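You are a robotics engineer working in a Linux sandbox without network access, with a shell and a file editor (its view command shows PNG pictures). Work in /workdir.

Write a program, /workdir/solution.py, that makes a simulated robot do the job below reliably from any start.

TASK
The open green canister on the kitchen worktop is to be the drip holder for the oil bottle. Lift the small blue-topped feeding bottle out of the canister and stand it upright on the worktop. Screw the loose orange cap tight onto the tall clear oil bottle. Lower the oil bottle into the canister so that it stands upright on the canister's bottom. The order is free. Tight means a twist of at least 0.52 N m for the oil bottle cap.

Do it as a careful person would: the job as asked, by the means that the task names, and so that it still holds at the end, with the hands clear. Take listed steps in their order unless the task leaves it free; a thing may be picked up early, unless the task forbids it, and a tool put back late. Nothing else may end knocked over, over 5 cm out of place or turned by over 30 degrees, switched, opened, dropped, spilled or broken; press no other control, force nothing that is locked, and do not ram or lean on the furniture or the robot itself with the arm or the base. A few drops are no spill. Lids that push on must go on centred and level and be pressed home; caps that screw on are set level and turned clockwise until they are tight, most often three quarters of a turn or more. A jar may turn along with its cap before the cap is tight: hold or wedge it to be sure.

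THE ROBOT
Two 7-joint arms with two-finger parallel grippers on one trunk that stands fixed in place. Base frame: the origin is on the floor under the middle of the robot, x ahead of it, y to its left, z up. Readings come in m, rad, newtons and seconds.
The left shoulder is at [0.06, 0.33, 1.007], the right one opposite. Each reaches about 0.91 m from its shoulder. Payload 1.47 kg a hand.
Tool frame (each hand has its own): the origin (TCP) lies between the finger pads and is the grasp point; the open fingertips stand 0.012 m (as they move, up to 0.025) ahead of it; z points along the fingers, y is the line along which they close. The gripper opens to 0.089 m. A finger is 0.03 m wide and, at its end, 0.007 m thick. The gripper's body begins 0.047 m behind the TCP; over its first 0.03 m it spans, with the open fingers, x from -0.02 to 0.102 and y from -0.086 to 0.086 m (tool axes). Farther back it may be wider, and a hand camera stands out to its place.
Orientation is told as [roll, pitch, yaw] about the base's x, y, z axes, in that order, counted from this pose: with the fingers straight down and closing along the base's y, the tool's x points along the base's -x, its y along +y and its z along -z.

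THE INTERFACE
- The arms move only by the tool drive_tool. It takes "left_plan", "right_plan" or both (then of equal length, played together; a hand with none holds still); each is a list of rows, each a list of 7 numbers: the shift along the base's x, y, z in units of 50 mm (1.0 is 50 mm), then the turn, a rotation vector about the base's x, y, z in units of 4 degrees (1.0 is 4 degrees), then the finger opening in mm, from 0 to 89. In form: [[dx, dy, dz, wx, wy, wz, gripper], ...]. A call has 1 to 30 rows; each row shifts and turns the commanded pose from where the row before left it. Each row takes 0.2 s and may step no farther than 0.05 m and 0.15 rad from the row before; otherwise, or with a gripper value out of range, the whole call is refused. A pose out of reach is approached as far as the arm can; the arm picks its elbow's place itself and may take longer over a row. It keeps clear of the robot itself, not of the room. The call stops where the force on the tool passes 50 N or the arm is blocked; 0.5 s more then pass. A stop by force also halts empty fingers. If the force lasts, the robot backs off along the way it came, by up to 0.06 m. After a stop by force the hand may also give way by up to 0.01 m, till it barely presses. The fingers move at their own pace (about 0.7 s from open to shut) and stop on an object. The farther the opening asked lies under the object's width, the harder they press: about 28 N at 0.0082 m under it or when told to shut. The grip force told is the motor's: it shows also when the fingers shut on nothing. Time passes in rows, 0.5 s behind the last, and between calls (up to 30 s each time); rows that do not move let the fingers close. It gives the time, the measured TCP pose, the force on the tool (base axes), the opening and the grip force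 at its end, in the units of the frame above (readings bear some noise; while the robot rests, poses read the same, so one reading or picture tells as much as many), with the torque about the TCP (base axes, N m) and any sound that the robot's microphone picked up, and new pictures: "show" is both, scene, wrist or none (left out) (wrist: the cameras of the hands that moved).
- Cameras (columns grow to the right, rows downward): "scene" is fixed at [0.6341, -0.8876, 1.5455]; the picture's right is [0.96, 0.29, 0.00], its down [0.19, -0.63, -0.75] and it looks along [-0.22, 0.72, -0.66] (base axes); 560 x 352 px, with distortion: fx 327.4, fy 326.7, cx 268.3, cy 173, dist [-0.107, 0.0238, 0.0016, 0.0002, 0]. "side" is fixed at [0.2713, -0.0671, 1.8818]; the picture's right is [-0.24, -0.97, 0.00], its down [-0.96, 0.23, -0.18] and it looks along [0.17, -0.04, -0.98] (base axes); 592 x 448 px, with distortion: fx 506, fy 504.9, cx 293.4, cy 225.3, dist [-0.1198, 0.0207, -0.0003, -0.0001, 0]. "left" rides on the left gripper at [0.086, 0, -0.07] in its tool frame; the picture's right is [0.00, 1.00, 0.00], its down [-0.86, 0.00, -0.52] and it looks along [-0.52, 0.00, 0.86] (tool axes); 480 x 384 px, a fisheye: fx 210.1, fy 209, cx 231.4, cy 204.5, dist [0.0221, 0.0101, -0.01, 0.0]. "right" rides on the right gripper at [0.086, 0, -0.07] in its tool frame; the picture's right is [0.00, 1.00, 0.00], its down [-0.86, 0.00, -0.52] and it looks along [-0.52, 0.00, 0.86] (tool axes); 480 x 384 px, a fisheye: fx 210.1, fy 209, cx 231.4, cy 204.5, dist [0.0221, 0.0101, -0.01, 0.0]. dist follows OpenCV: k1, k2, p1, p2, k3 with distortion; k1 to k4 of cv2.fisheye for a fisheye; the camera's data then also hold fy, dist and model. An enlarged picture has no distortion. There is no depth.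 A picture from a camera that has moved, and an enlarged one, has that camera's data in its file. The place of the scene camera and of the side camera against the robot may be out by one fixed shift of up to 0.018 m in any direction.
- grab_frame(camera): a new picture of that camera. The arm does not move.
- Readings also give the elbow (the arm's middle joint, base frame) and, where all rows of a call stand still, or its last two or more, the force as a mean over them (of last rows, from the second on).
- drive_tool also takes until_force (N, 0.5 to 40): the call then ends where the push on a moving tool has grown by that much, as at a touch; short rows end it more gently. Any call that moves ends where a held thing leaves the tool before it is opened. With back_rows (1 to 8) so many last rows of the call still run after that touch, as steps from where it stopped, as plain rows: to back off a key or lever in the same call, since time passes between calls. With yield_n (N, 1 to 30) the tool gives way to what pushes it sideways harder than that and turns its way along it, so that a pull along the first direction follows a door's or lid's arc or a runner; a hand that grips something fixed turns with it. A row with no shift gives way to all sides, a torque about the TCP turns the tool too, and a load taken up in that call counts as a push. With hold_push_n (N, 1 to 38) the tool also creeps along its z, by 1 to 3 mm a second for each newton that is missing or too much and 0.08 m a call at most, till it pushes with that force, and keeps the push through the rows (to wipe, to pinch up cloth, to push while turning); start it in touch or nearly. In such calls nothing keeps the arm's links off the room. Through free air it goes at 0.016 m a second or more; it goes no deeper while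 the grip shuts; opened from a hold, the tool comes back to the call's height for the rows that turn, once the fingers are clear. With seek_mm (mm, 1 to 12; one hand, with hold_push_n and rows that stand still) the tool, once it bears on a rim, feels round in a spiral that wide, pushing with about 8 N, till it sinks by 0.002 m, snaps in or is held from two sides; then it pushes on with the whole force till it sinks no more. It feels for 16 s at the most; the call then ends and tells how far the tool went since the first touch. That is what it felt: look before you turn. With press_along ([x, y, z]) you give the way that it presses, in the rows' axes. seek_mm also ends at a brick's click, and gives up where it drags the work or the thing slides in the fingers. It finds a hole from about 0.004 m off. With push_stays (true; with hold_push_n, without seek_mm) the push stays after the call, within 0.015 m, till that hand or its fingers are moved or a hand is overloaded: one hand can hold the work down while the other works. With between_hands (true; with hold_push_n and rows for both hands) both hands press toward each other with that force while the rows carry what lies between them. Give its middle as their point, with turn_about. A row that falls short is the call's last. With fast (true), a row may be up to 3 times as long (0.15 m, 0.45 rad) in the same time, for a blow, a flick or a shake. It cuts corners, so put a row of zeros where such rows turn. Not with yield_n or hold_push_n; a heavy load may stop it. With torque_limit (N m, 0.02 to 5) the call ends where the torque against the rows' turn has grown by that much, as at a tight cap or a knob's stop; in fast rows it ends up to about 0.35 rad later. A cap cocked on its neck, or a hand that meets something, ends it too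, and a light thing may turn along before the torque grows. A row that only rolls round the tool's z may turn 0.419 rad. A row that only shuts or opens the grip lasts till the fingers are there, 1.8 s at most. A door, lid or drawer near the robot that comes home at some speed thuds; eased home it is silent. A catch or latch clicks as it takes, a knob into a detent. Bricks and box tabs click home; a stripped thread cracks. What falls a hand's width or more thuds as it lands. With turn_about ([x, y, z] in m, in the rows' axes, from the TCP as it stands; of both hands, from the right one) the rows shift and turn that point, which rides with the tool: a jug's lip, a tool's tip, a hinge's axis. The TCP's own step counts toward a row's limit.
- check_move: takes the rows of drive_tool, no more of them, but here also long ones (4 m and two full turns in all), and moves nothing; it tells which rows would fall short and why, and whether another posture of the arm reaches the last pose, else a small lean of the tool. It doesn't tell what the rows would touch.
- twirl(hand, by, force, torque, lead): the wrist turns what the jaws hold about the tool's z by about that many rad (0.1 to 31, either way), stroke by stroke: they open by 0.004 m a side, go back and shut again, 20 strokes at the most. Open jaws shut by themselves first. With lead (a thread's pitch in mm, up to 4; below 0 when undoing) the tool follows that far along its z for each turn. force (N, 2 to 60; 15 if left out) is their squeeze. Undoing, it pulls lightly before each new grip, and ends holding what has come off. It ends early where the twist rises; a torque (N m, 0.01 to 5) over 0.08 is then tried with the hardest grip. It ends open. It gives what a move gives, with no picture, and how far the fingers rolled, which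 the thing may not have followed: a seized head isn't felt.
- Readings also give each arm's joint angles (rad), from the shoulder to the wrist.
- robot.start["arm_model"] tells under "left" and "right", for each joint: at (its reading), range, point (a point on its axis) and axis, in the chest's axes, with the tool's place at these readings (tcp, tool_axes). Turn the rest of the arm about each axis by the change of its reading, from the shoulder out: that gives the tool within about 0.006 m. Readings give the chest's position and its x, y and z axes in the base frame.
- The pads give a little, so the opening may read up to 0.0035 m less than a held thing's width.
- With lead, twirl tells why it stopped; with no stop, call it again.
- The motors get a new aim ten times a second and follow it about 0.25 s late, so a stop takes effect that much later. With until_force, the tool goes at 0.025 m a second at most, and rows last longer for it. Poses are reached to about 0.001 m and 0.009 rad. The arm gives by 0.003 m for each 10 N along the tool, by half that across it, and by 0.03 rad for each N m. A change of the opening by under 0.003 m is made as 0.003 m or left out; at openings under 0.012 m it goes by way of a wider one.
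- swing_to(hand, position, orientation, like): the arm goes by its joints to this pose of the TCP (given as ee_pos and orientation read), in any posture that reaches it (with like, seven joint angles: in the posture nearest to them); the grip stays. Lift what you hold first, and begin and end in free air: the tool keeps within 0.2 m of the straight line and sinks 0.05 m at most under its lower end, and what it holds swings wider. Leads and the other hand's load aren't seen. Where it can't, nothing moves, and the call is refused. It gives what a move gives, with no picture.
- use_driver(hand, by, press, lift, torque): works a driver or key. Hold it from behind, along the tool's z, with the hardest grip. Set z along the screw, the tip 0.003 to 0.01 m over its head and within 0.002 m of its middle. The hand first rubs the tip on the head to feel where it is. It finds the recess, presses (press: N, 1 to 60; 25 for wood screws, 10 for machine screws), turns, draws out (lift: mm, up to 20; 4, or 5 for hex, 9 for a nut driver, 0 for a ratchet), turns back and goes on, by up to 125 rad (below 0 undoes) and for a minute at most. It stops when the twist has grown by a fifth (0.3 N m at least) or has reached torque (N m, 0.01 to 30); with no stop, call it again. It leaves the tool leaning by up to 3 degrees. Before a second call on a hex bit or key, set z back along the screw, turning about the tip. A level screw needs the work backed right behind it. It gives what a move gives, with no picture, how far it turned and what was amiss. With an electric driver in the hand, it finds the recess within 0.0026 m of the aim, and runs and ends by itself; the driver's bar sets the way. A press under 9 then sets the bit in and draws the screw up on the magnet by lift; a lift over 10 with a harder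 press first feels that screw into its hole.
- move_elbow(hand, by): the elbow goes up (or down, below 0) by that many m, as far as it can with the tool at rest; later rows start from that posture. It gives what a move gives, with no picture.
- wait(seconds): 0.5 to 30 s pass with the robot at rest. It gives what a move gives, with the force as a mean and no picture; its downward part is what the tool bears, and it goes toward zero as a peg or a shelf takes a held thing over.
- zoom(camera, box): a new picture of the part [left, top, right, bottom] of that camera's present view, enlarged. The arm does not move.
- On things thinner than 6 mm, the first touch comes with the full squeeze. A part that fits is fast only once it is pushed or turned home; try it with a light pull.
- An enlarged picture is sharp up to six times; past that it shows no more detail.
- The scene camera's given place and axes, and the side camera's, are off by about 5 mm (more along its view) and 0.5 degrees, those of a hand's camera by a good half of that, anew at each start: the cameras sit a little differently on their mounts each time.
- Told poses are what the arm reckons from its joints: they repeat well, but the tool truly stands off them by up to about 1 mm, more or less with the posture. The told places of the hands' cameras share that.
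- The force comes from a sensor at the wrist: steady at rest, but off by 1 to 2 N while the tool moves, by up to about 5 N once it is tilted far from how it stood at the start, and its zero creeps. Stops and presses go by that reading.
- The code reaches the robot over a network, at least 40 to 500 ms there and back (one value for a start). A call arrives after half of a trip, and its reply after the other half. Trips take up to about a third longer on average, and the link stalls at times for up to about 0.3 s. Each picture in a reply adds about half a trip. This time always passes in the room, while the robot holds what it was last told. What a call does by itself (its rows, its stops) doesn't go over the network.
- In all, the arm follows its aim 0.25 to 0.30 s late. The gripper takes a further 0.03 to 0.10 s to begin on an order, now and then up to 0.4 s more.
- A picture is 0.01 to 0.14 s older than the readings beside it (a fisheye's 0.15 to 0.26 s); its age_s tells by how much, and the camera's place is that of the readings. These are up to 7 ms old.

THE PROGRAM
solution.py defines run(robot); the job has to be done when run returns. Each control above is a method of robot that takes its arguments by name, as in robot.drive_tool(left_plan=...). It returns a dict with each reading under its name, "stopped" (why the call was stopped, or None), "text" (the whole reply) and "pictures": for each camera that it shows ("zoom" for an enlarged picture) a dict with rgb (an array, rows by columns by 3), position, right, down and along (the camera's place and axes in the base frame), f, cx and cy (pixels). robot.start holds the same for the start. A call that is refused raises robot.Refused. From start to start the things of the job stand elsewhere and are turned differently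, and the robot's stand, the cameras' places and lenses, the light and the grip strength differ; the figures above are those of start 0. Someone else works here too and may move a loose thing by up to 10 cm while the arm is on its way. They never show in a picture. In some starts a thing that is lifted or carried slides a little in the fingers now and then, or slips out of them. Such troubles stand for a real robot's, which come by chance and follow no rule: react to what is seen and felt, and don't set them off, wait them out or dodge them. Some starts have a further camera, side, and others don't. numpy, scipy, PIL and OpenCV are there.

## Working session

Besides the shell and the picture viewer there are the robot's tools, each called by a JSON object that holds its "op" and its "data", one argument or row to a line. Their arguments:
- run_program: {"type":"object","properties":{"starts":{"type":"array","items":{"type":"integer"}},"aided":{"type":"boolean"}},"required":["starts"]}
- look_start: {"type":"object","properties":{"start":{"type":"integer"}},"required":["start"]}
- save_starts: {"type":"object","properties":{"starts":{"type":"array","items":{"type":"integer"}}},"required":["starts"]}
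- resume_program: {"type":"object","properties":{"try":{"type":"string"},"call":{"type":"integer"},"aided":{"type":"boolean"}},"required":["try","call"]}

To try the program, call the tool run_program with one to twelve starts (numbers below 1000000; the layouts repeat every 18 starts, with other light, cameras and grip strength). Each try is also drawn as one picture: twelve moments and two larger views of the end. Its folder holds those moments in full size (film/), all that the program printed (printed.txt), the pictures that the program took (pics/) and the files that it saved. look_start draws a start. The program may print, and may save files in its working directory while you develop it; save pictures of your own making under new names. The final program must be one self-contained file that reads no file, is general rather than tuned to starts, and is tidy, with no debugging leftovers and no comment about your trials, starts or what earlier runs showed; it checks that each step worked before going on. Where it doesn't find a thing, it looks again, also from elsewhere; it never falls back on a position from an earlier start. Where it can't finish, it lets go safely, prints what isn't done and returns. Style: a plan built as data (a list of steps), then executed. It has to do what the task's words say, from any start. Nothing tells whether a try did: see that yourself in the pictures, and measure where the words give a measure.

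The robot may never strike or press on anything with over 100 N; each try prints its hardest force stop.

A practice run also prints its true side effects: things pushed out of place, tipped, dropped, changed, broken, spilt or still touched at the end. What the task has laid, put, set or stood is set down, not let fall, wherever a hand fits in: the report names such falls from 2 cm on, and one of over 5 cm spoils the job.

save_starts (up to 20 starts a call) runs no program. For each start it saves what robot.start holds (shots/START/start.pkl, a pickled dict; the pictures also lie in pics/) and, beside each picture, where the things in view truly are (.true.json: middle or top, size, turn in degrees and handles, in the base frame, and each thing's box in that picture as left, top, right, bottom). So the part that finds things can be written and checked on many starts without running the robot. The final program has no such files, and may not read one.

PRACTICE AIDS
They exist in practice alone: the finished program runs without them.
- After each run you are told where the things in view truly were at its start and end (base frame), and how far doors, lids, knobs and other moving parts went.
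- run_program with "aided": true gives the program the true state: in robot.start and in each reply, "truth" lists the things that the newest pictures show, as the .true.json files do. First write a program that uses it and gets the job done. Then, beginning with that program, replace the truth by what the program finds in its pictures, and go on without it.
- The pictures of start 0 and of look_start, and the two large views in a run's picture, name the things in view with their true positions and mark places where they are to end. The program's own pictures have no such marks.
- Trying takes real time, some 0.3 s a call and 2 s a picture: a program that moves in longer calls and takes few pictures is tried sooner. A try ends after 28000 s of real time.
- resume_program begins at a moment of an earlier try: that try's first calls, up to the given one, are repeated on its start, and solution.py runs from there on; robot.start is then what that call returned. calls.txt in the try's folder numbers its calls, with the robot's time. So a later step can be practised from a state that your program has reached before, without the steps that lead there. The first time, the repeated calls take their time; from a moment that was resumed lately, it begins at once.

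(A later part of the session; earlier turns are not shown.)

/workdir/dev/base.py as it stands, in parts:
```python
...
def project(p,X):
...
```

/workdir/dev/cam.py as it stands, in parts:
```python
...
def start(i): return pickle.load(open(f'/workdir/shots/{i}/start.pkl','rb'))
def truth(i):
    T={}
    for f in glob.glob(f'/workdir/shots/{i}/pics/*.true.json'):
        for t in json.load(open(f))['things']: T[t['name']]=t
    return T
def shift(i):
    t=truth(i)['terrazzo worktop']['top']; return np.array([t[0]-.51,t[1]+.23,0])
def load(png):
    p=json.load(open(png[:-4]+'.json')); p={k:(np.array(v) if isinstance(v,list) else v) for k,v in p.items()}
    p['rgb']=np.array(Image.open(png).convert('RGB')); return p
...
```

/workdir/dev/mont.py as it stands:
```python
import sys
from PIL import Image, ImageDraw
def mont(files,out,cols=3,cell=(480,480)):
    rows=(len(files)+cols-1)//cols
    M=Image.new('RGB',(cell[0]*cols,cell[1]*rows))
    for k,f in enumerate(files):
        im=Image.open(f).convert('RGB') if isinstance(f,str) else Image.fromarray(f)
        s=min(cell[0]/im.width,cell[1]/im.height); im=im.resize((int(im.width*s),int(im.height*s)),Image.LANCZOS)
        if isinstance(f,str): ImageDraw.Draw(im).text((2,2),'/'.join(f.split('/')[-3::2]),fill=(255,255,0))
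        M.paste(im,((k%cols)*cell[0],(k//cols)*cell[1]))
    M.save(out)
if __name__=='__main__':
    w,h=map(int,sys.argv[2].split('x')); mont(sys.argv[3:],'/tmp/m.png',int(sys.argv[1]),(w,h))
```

View /workdir/runs/009_start11/film.png

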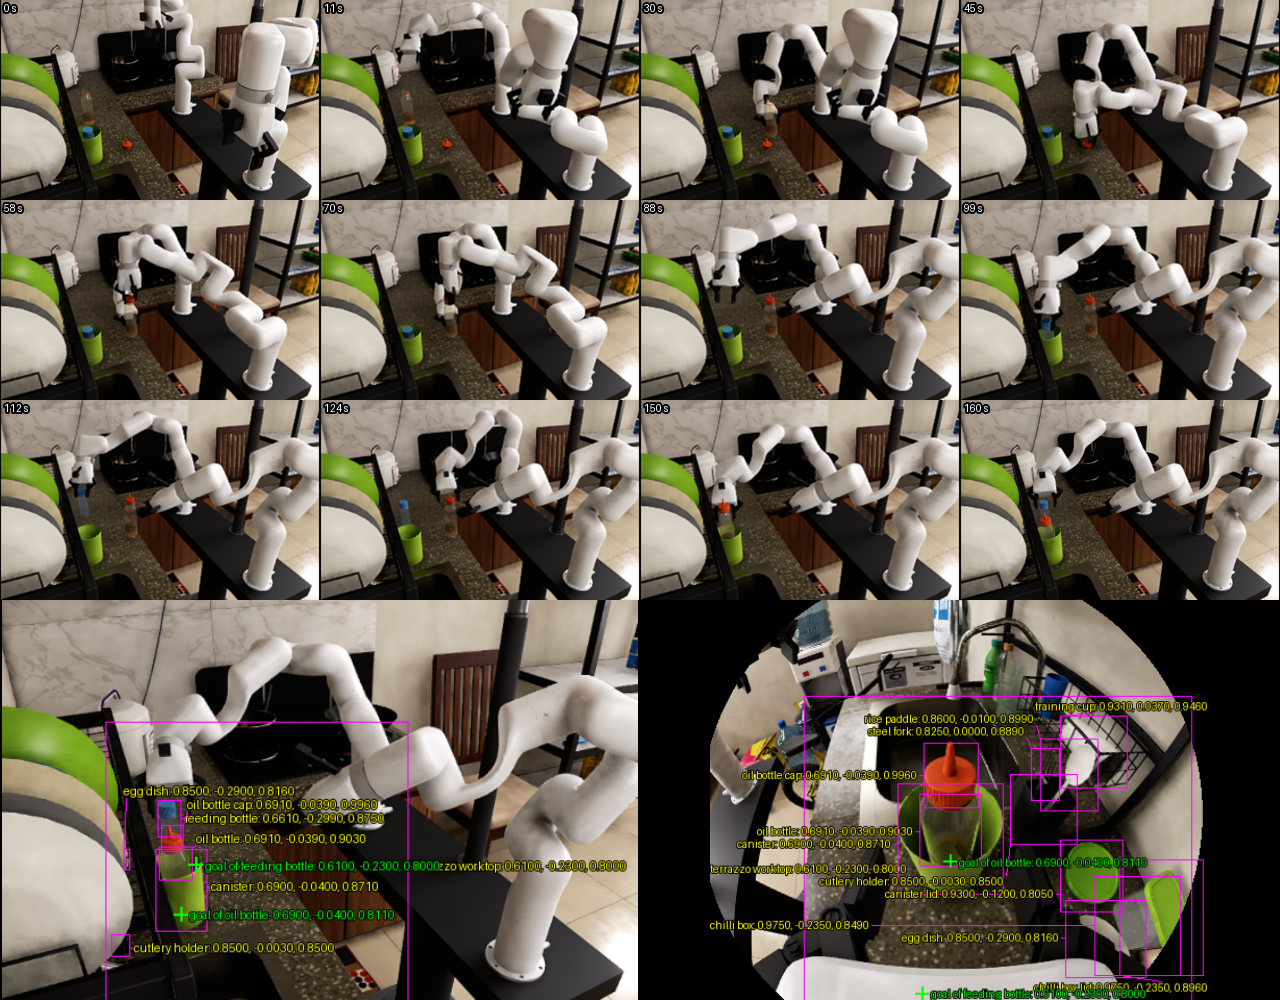

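```bash
cd /workdir/dev; python3 -c "
from cam import *
np.set_printoptions(precision=3,suppress=True,linewidth=200)
for i in range(18):
    s=start(i); T=truth(i); sh=shift(i)
    print(i,sh[:2],'L',np.array(s['left_ee_pos']),np.array(s['left_joint angles']),'R',np.array(s['right_ee_pos']),np.array(s['right_joint angles']))
for i in range(18):
    s=start(i); T=truth(i); sh=shift(i)
    print(i,{k:(np.array(T[k]['centre'])-sh)[:2] for k in ('oil bottle','oil bottle cap','canister','feeding bottle') if k in T},list(s['pictures']), s['chest position'])
print(start(0)['arm_model']['left']['range'])
"; grep -c SHORT ../runs/009_*/out.txt
```

```text
0 [0. 0.] L [0.385 0.07  1.2  ] [ 0.595 -0.115  0.07   1.491  0.009  1.765 -2.475] R [ 0.302 -0.249  1.157] [ 1.143 -0.803 -0.419  2.058 -0.305  1.829 -2.377]
1 [0.1  0.05] L [0.304 0.101 1.251] [ 0.707 -0.288  0.035  1.491  0.01   1.937 -2.398] R [ 0.362 -0.148  1.221] [ 1.169 -0.333 -0.45   1.59  -0.148  1.852 -2.443]
2 [0.   0.05] L [0.424 0.497 1.181] [-1.119 -0.239  0.565  1.628  0.127  1.714  2.595] R [ 0.312 -0.236  1.203] [ 1.189 -0.682 -0.428  1.852 -0.281  1.915 -2.391]
3 [0.05 0.  ] L [0.309 0.083 1.248] [ 0.757 -0.244  0.019  1.463  0.005  1.923 -2.365] R [ 0.319 -0.227  1.218] [ 1.196 -0.623 -0.435  1.772 -0.265  1.936 -2.403]
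4 [0.1 0. ] L [0.316 0.052 1.224] [ 0.719 -0.204  0.086  1.504  0.017  1.841 -2.334] R [ 0.298 -0.255  1.22 ] [ 1.155 -0.709 -0.398  1.812 -0.279  1.983 -2.409]
5 [0.05 0.  ] L [0.392 0.003 1.171] [ 0.581  0.024  0.202  1.424 -0.005  1.695 -2.36 ] R [ 0.29  -0.263  1.254] [ 1.147 -0.66  -0.382  1.67  -0.265  2.08  -2.436]
6 [0. 0.] L [0.318 0.035 1.261] [ 0.522 -0.082  0.298  1.25   0.028  1.967 -2.313] R [ 0.333 -0.207  1.255] [ 1.244 -0.475 -0.476  1.552 -0.236  2.011 -2.428]
7 [0.05 0.  ] L [0.32  0.017 1.244] [ 0.829 -0.061  0.044  1.288  0.005  1.915 -2.269] R [ 0.342 -0.313  1.175] [ 1.339 -0.876 -0.6    1.915 -0.489  1.963 -2.414]
8 [0.05 0.  ] L [0.383 0.082 1.162] [ 0.682 -0.192 -0.024  1.684 -0.005  1.649 -2.482] R [ 0.352 -0.173  1.19 ] [ 1.187 -0.473 -0.457  1.78  -0.208  1.785 -2.412]
9 [0.1  0.05] L [0.363 0.144 1.217] [ 0.895 -0.297 -0.257  1.602 -0.077  1.829 -2.513] R [ 0.32  -0.226  1.223] [ 1.199 -0.607 -0.436  1.747 -0.262  1.946 -2.407]
10 [0.05 0.05] L [0.364 0.143 1.168] [ 1.206 -0.407 -0.473  1.805 -0.183  1.702 -2.4  ] R [ 0.341 -0.193  1.226] [ 1.229 -0.489 -0.473  1.665 -0.225  1.908 -2.412]
11 [0.1 0. ] L [0.412 0.522 1.169] [-1.108 -0.241  0.501  1.676  0.115  1.679  2.534] R [ 0.305 -0.246  1.252] [ 1.176 -0.609 -0.41   1.648 -0.262  2.047 -2.431]
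12 [0. 0.] L [0.319 0.023 1.208] [ 0.67  -0.154  0.171  1.501  0.026  1.791 -2.299] R [ 0.294 -0.259  1.238] [ 1.15  -0.684 -0.389  1.738 -0.272  2.037 -2.421]
13 [0.05 0.05] L [0.391 0.025 1.191] [ 0.559 -0.007  0.185  1.4    0.002  1.749 -2.398] R [ 0.309 -0.239  1.22 ] [ 1.18  -0.661 -0.417  1.789 -0.272  1.958 -2.405]
14 [0. 0.] L [0.374 0.118 1.164] [ 0.871 -0.293 -0.218  1.765 -0.063  1.663 -2.484] R [ 0.309 -0.241  1.162] [ 1.162 -0.771 -0.428  2.028 -0.304  1.824 -2.374]
15 [0.1  0.05] L [0.378 0.101 1.194] [ 0.791 -0.204 -0.138  1.597 -0.03   1.749 -2.492] R [ 0.358 -0.158  1.219] [ 1.189 -0.374 -0.461  1.621 -0.169  1.854 -2.435]
16 [0.1  0.05] L [0.312 0.074 1.249] [ 0.653 -0.218  0.11   1.433  0.024  1.925 -2.374] R [ 0.333 -0.205  1.229] [ 1.22  -0.524 -0.457  1.677 -0.241  1.934 -2.414]
17 [0. 0.] L [0.315 0.058 1.232] [ 0.738 -0.206  0.065  1.48   0.012  1.868 -2.337] R [ 0.303 -0.248  1.203] [ 1.162 -0.721 -0.408  1.873 -0.284  1.934 -2.396]
0 {'oil bottle': array([ 0.425, -0.248]), 'oil bottle cap': array([ 0.42, -0.05]), 'canister': array([ 0.59, -0.04]), 'feeding bottle': array([ 0.59, -0.04])} ['scene', 'right', 'left', 'side'] [0.0, 0.0001, 1.0069]
1 {'oil bottle': array([ 0.601, -0.191]), 'canister': array([ 0.59, -0.04]), 'feeding bottle': array([ 0.59, -0.04])} ['scene', 'right', 'left'] [0.0001, -0.0, 1.0069]
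2 {'oil bottle': array([ 0.395, -0.435]), 'canister': array([ 0.59, -0.04]), 'feeding bottle': array([ 0.59, -0.04])} ['scene', 'right', 'left', 'side'] [-0.0, 0.0001, 1.0071]
3 {'oil bottle': array([ 0.556, -0.272]), 'canister': array([ 0.59, -0.04]), 'feeding bottle': array([ 0.59, -0.04])} ['scene', 'right', 'left', 'side'] [0.0001, -0.0002, 1.007]
4 {'oil bottle': array([ 0.512, -0.339]), 'canister': array([ 0.59, -0.04]), 'feeding bottle': array([ 0.59, -0.04])} ['scene', 'right', 'left', 'side'] [0.0, -0.0002, 1.007]
5 {'oil bottle': array([ 0.404, -0.419]), 'oil bottle cap': array([ 0.42, -0.05]), 'canister': array([ 0.59, -0.04]), 'feeding bottle': array([ 0.59, -0.04])} ['scene', 'right', 'left'] [-0.0001, -0.0001, 1.007]
6 {'oil bottle': array([ 0.366, -0.193]), 'canister': array([ 0.59, -0.04]), 'feeding bottle': array([ 0.59, -0.04])} ['scene', 'right', 'left', 'side'] [-0.0, 0.0001, 1.0069]
7 {'oil bottle': array([ 0.424, -0.448]), 'canister': array([ 0.59, -0.04]), 'feeding bottle': array([ 0.59, -0.04])} ['scene', 'right', 'left', 'side'] [0.0001, 0.0, 1.0071]
8 {'oil bottle': array([ 0.44 , -0.138]), 'oil bottle cap': array([ 0.42, -0.05]), 'canister': array([ 0.59, -0.04]), 'feeding bottle': array([ 0.59, -0.04])} ['scene', 'right', 'left', 'side'] [0.0, 0.0001, 1.007]
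9 {'oil bottle': array([ 0.391, -0.222]), 'canister': array([ 0.59, -0.04]), 'feeding bottle': array([ 0.59, -0.04])} ['scene', 'right', 'left', 'side'] [0.0001, 0.0001, 1.0071]
10 {'oil bottle': array([ 0.577, -0.211]), 'oil bottle cap': array([ 0.42, -0.05]), 'canister': array([ 0.59, -0.04]), 'feeding bottle': array([ 0.59, -0.04])} ['scene', 'right', 'left', 'side'] [-0.0, -0.0, 1.0071]
11 {'oil bottle': array([ 0.539, -0.329]), 'canister': array([ 0.59, -0.04]), 'feeding bottle': array([ 0.59, -0.04])} ['scene', 'right', 'left', 'side'] [-0.0001, 0.0, 1.007]
12 {'oil bottle': array([ 0.471, -0.419]), 'oil bottle cap': array([ 0.42, -0.05]), 'canister': array([ 0.59, -0.04]), 'feeding bottle': array([ 0.59, -0.04])} ['scene', 'right', 'left', 'side'] [0.0, 0.0, 1.0071]
13 {'oil bottle': array([ 0.592, -0.451]), 'oil bottle cap': array([ 0.42, -0.05]), 'canister': array([ 0.59, -0.04]), 'feeding bottle': array([ 0.59, -0.04])} ['scene', 'right', 'left'] [-0.0, 0.0001, 1.007]
14 {'oil bottle': array([ 0.406, -0.132]), 'oil bottle cap': array([ 0.42, -0.05]), 'canister': array([ 0.59, -0.04]), 'feeding bottle': array([ 0.59, -0.04])} ['scene', 'right', 'left'] [-0.0, -0.0001, 1.007]
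15 {'oil bottle': array([ 0.527, -0.222]), 'oil bottle cap': array([ 0.42, -0.05]), 'canister': array([ 0.59, -0.04]), 'feeding bottle': array([ 0.59, -0.04])} ['scene', 'right', 'left', 'side'] [-0.0001, 0.0, 1.007]
16 {'oil bottle': array([ 0.522, -0.325]), 'canister': array([ 0.59, -0.04]), 'feeding bottle': array([ 0.59, -0.04])} ['scene', 'right', 'left', 'side'] [-0.0001, 0.0, 1.0069]
17 {'oil bottle': array([ 0.451, -0.202]), 'oil bottle cap': array([ 0.42, -0.05]), 'canister': array([ 0.59, -0.04]), 'feeding bottle': array([ 0.59, -0.04])} ['scene', 'right', 'left', 'side'] [-0.0002, 0.0002, 1.007]
[[-3.05433, 3.05433], [-2.02458, 2.05949], [-3.05433, 3.05433], [-0.05236, 3.15905], [-3.05433, 3.05433], [-1.65806, 3.10669], [-3.05433, 3.05433]]
../runs/009_start1/out.txt:0
../runs/009_start10/out.txt:0
../runs/009_start11/out.txt:4
../runs/009_start12/out.txt:0
../runs/009_start13/out.txt:0
../runs/009_start14/out.txt:0
../runs/009_start15/out.txt:0
../runs/009_start16/out.txt:0
../runs/009_start5/out.txt:0
../runs/009_start7/out.txt:0
../runs/009_start8/out.txt:0
../runs/009_start9/out.txt:0
```

```bash
cd /workdir/dev; python3 -c "
import pickle,numpy as np
from mont import mont
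L=pickle.load(open('../runs/009_start12/log.pkl','rb'))
for i,e in enumerate(L): print(i,e['kind'],e['cam'],e['name'],end='; ')
mont([e['pic']['rgb'] for e in L if e['kind']=='plain'][:24],'/tmp/m.png',6,(320,256))
"
```

```text
0 plain right None; 1 plain right None; 2 plain left None; 3 plain right oil bottle; 4 zoom right oil bottle; 5 plain right oil bottle; 6 zoom right oil bottle; 7 plain right oil bottle; 8 zoom right oil bottle; 9 plain right oil bottle; 10 zoom right oil bottle; 11 plain left oil bottle; 12 zoom left oil bottle; 13 plain left oil bottle; 14 zoom left oil bottle; 15 plain left oil bottle; 16 zoom left oil bottle; 17 plain left oil bottle cap; 18 zoom left oil bottle cap; 19 plain left oil bottle cap; 20 zoom left oil bottle cap; 21 plain left oil bottle cap; 22 zoom left oil bottle cap; 23 plain left oil bottle; 24 zoom left oil bottle; 25 plain left oil bottle cap; 26 zoom left oil bottle cap; 27 plain left oil bottle cap; 28 zoom left oil bottle cap; 29 plain left oil bottle cap; 30 zoom left oil bottle cap; 31 plain right oil bottle cap; 32 zoom right oil bottle cap; 33 plain right feeding bottle; 34 zoom right feeding bottle; 35 plain right canister; 36 zoom right canister; 37 plain right feeding bottle; 38 zoom right feeding bottle; 39 plain right feeding bottle; 40 zoom right feeding bottle; 41 plain right canister; 42 zoom right canister; 43 plain left feeding bottle; 44 zoom left feeding bottle; 45 plain right feeding bottle; 46 zoom right feeding bottle; 47 plain left feeding bottle; 48 zoom left feeding bottle; 49 plain right feeding bottle; 50 zoom right feeding bottle; 51 plain right feeding bottle; 52 zoom right feeding bottle; 53 plain right feeding bottle; 54 zoom right feeding bottle; 55 plain right feeding bottle; 56 zoom right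 feeding bottle; 57 plain right oil bottle; 58 zoom right oil bottle; 59 plain right oil bottle; 60 zoom right oil bottle; 61 plain right oil bottle; 62 zoom right oil bottle; 63 plain left oil bottle; 64 zoom left oil bottle; 65 plain right oil bottle; 66 zoom right oil bottle; 67 plain left oil bottle; 68 zoom left oil bottle; 69 plain right oil bottle; 70 zoom right oil bottle; 71 plain left canister; 72 zoom left canister; 73 plain right canister; 74 zoom right canister; 75 plain left canister; 76 zoom left canister; 77 plain right oil bottle; 78 zoom right oil bottle; 79 plain right oil bottle; 80 zoom right oil bottle; 81 plain right oil bottle; 82 zoom right oil bottle; 83 plain left oil bottle; 84 zoom left oil bottle; 
```

View /tmp/m.png

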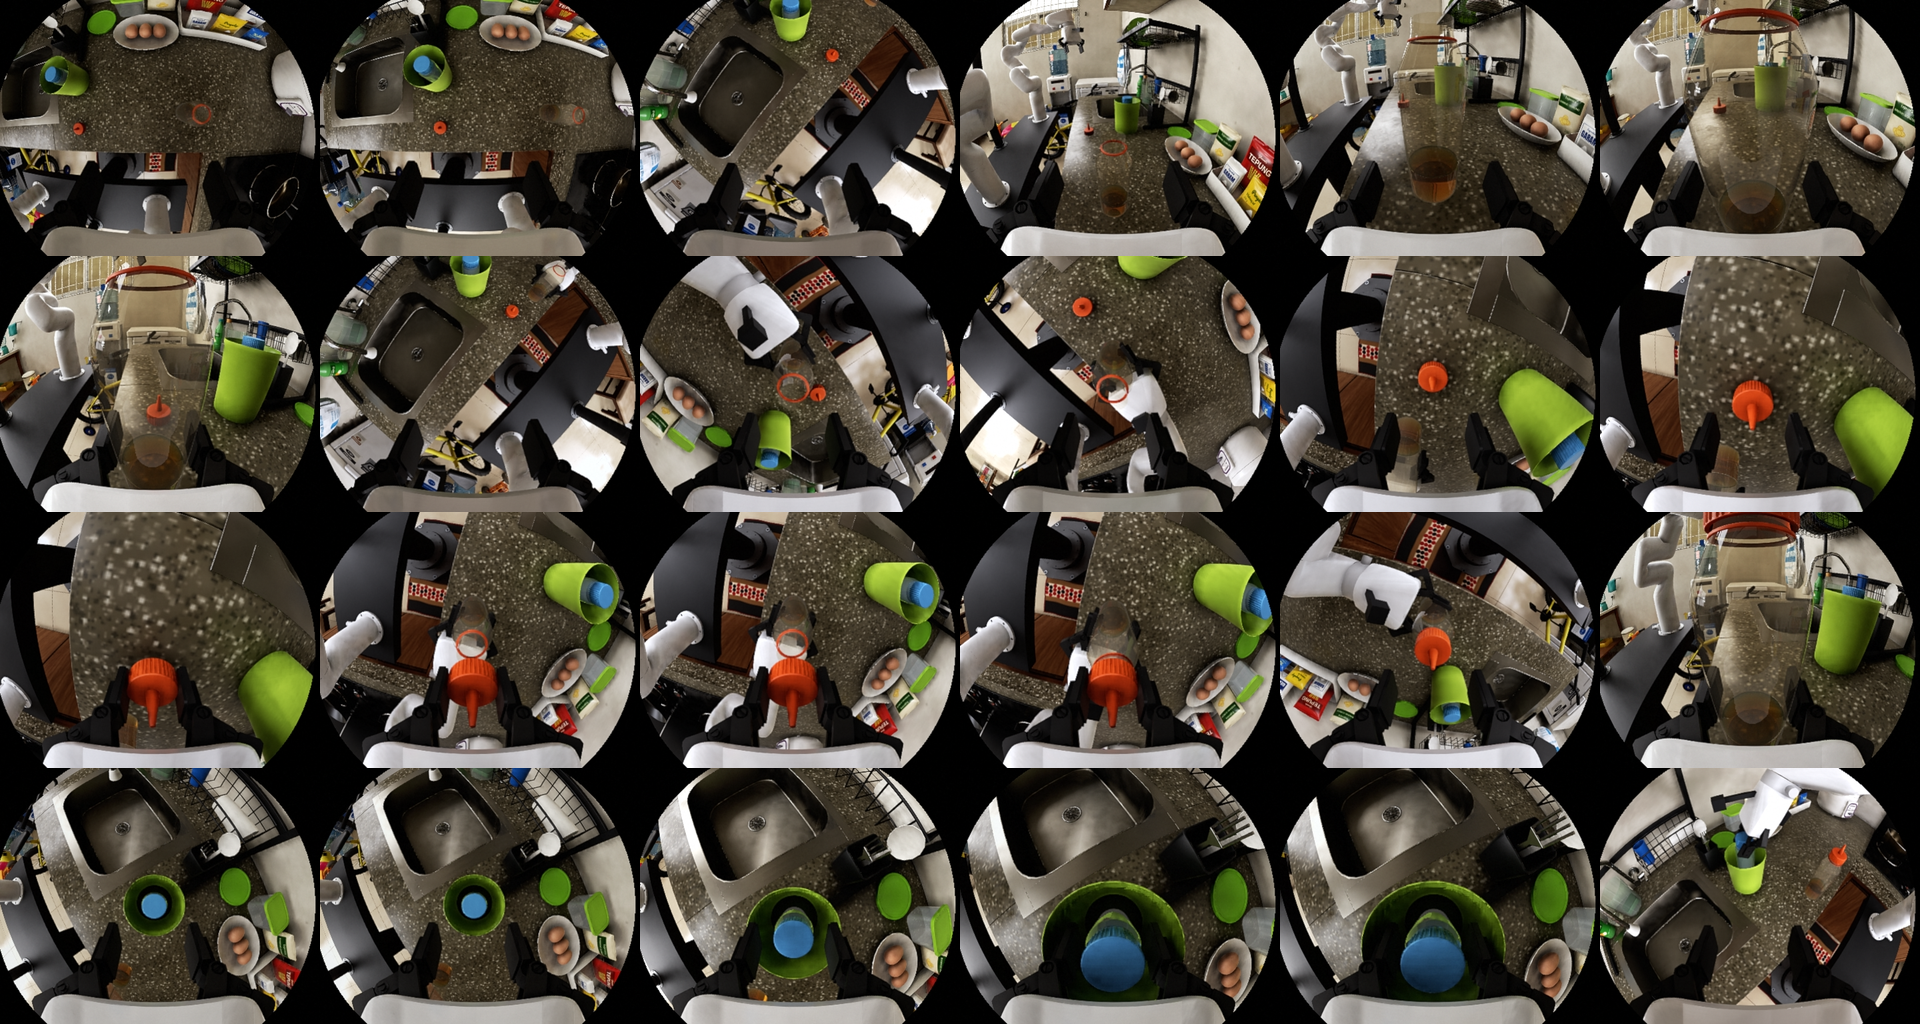

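```bash
cd /workdir/dev; cat > data.py <<'E'
import pickle,glob,numpy as np
RUNS=sorted(glob.glob('/workdir/runs/00[789]_start*'))
def logs(pat=''):
    for r in RUNS:
        if pat in r: yield r.split('/')[-1],pickle.load(open(r+'/log.pkl','rb'))
E
python3 -c "
import pickle,numpy as np
from mont import mont
L=pickle.load(open('../runs/009_start12/log.pkl','rb'))
mont([L[i]['pic']['rgb'] for i in (4,6,14,18,20,22,24,26,30,34,36,38,40,46,56,58,60,62,72,74,82)],'/tmp/m.png',7,(280,280))
"
```

```text
(no output)
```

View /tmp/m.png

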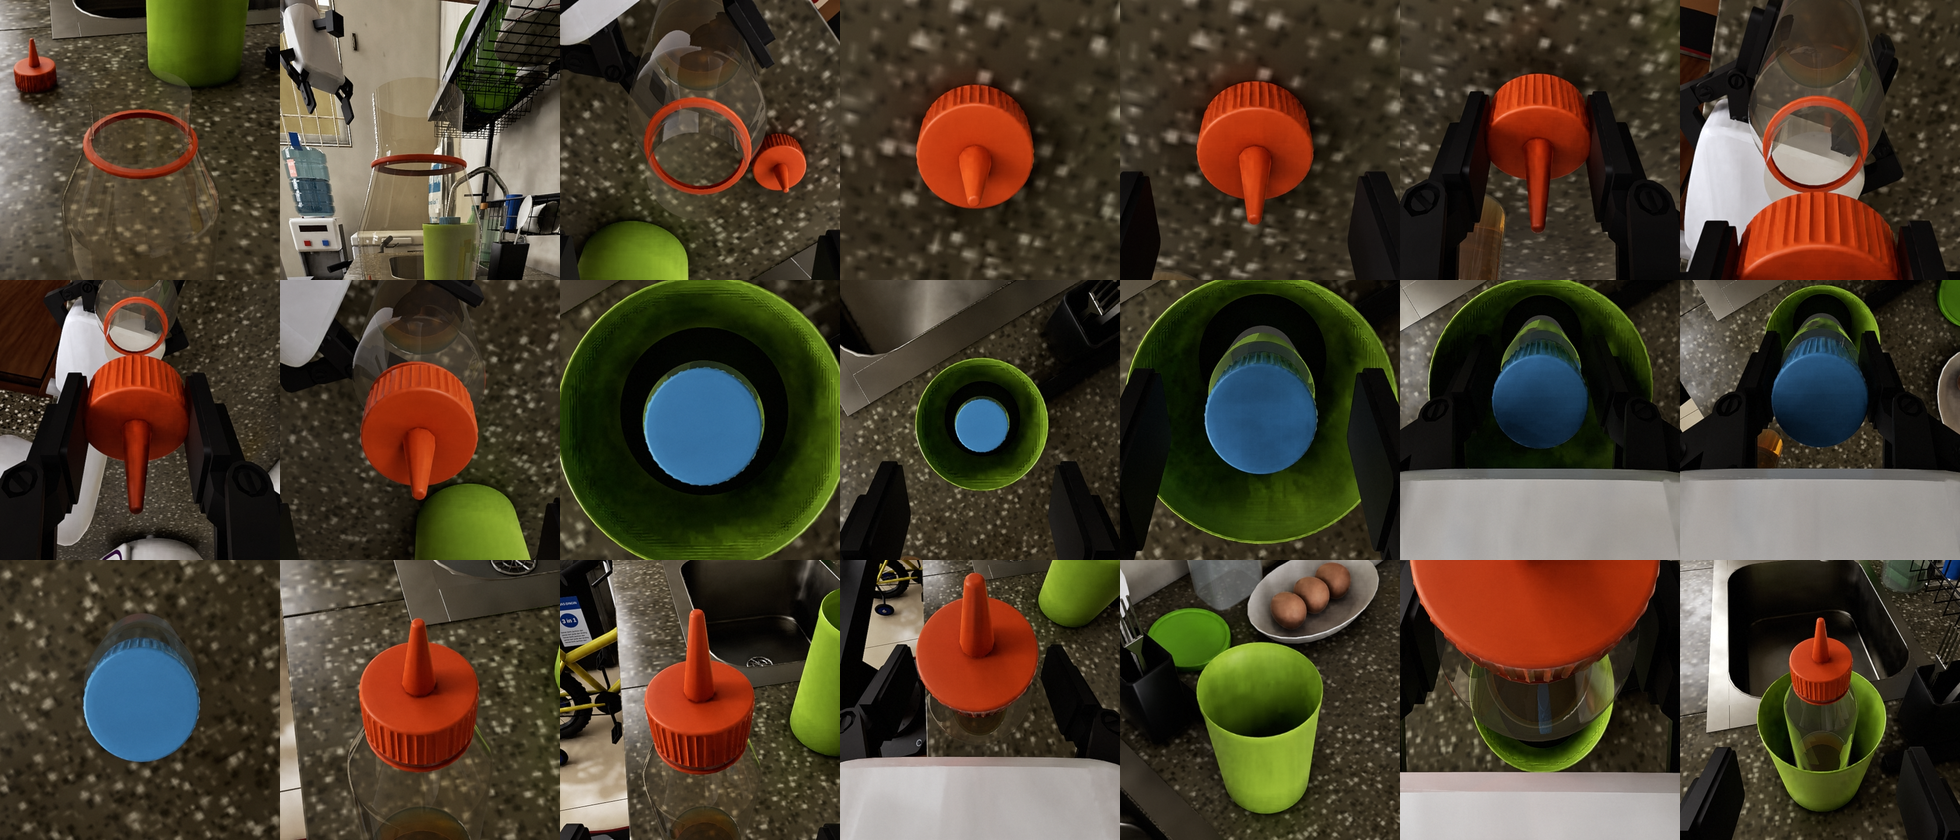

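```bash
cd /workdir/dev; cat > stats.py <<'E'
from data import *; from cam import *
import cv2
np.set_printoptions(precision=2,suppress=True,linewidth=200)
a=np.linspace(0,2*np.pi,60,endpoint=False)
def circ(c,r): return np.array(c)+np.stack([r*np.cos(a),r*np.sin(a),0*a],1)
def samp(p,X):
    uv=project(p,X).round().astype(int); H,W=p['rgb'].shape[:2]
    ok=(uv[:,0]>=0)&(uv[:,0]<W)&(uv[:,1]>=0)&(uv[:,1]<H)
    return p['rgb'][uv[ok,1],uv[ok,0]]
def hsv(px): 
    h=cv2.cvtColor(px[None].astype(np.float32)/255,cv2.COLOR_RGB2HSV)[0]; return np.median(h,0)
for n,L in logs():
    out={}
    for e in L:
        if e['kind']!='zoom':continue
        nm=e['name']; T=e['truth'][nm]; c=np.array(T['centre'])
        if nm=='oil bottle cap' and e['cam']=='left': X=circ(c+[0,0,.008],.013)
        elif nm=='feeding bottle' and e['cam']=='right': X=circ(c+[0,0,.075],.01)
        elif nm=='canister': X=circ(c+[0,0,.06],.048)
        else: continue
        px=samp(e['pic'],X)
        if len(px)>30: out.setdefault(nm,[]).append(hsv(px))
    tb=hsv(samp(L[1]['pic'],circ([.5,-.3,.8],.08)))
    print(n,'table',tb,*[f'{k[-3:]} {np.min(v,0)}..{np.max(v,0)}' for k,v in out.items()])
E
python3 stats.py; python3 -c "
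from data import *; from mont import mont
mont([L[1]['pic']['rgb'] for n,L in logs()][:20],'/tmp/m.png',5,(384,307))"
```

```text
007_start0 table [39.    0.46  0.22] cap [9.2  0.92 0.31]..[13.79  0.96  0.71] tle [207.96   0.66   0.44]..[209.05   0.7    0.67] ter [58.93  0.75  0.12]..[86.2   0.94  0.5 ]
008_start1 table [35.29  0.43  0.25] cap [12.38  0.73  0.51]..[17.59  0.91  1.  ] tle [202.18   0.56   0.45]..[210.     0.67   0.85] ter [60.    0.05  0.16]..[79.11  0.9   0.7 ]
008_start2 table [37.24  0.44  0.23] cap [9.74 0.91 0.33]..[13.56  0.97  0.73] tle [208.27   0.65   0.43]..[209.66   0.7    0.67] ter [28.54  0.8   0.16]..[80.73  0.93  0.5 ]
008_start3 table [35.    0.42  0.24] cap [11.41  0.88  0.41]..[15.53  0.94  0.78] tle [204.96   0.59   0.53]..[209.58   0.65   0.76] ter [13.24  0.67  0.23]..[78.35  0.91  0.69]
008_start4 table [41.25  0.35  0.2 ] cap [11.88  0.86  0.42]..[15.48  0.94  0.93] tle [205.3    0.63   0.58]..[209.69   0.69   0.86] ter [65.74  0.65  0.25]..[83.14  0.88  0.77]
008_start5 table [34.29  0.44  0.24] cap [8.42 0.87 0.35]..[13.41  0.96  0.72] tle [208.87   0.64   0.37]..[210.     0.69   0.67] ter [20.    0.09  0.09]..[80.2   0.92  0.42]
008_start6 table [38.2   0.47  0.24] cap [10.44  0.92  0.39]..[13.75  0.96  0.79] tle [207.5    0.65   0.36]..[208.26   0.7    0.6 ] ter [21.41  0.73  0.13]..[82.71  0.92  0.67]
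008_start7 table [37.24  0.46  0.25] cap [12.91  0.94  0.58]..[13.25  0.95  0.65]
008_start8 table [36.    0.41  0.26] cap [13.29  0.91  0.71]..[13.53  0.92  0.8 ]
009_start1 table [35.29  0.43  0.25] cap [12.34  0.83  0.52]..[17.86  0.91  1.  ] tle [203.     0.57   0.39]..[210.95   0.68   0.82] ter [18.25  0.72  0.16]..[82.2   0.89  0.81]
009_start10 table [39.18  0.44  0.22] cap [11.21  0.76  0.42]..[14.89  0.95  0.87] tle [204.74   0.63   0.3 ]..[209.37   0.71   0.65] ter [29.84  0.71  0.12]..[82.29  0.91  0.74]
009_start11 table [36.6   0.48  0.24] cap [9.47 0.92 0.4 ]..[13.54  0.96  0.78] tle [204.86   0.61   0.33]..[208.34   0.68   0.71] ter [41.18  0.73  0.09]..[83.02  0.94  0.65]
009_start12 table [38.57  0.45  0.24] cap [11.25  0.91  0.45]..[13.89  0.95  0.75] tle [207.33   0.65   0.28]..[208.52   0.71   0.62] ter [49.47  0.77  0.08]..[88.84  0.92  0.58]
009_start13 table [40.91  0.4   0.22] cap [10.4   0.92  0.32]..[13.9   0.96  0.7 ] tle [208.13   0.67   0.27]..[209.62   0.75   0.67] ter [58.22  0.87  0.05]..[89.4   0.91  0.37]
009_start14 table [37.01  0.47  0.27] cap [9.09 0.95 0.3 ]..[13.58  0.97  0.64] tle [206.38   0.64   0.27]..[207.66   0.7    0.6 ] ter [43.79  0.78  0.05]..[83.82  0.92  0.59]
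009_start15 table [46.96  0.3   0.32] cap [11.62  0.88  0.36]..[15.34  0.94  0.78] tle [206.     0.66   0.43]..[210.66   0.73   0.93] ter [62.27  0.73  0.13]..[97.32  0.9   0.75]
009_start16 table [37.64  0.43  0.22] cap [10.53  0.9   0.43]..[14.04  0.96  0.81] tle [206.15   0.63   0.35]..[210.44   0.71   0.73] ter [68.63  0.74  0.13]..[85.71  0.9   0.73]
009_start5 table [34.62  0.45  0.24] cap [7.7 0.9 0.3]..[13.41  0.97  0.77] tle [208.97   0.65   0.26]..[210.     0.72   0.65] ter [12.73  0.81  0.09]..[81.04  0.92  0.6 ]
009_start7 table [37.64  0.46  0.24] cap [7.84 0.94 0.3 ]..[13.27  0.97  0.68] tle [206.55   0.65   0.24]..[208.11   0.73   0.55] ter [52.37  0.87  0.06]..[85.32  0.93  0.38]
009_start8 table [36.43  0.42  0.25] cap [10.1  0.9  0.4]..[13.86  0.96  0.81] tle [207.62   0.64   0.26]..[210.73   0.74   0.61] ter [49.11  0.74  0.09]..[83.15  0.93  0.47]
009_start9 table [41.74  0.42  0.23] cap [6.55 0.76 0.24]..[13.24  0.97  0.65] tle [207.6    0.68   0.3 ]..[209.08   0.75   0.65] ter [31.76  0.59  0.04]..[92.61  0.94  0.58]
```

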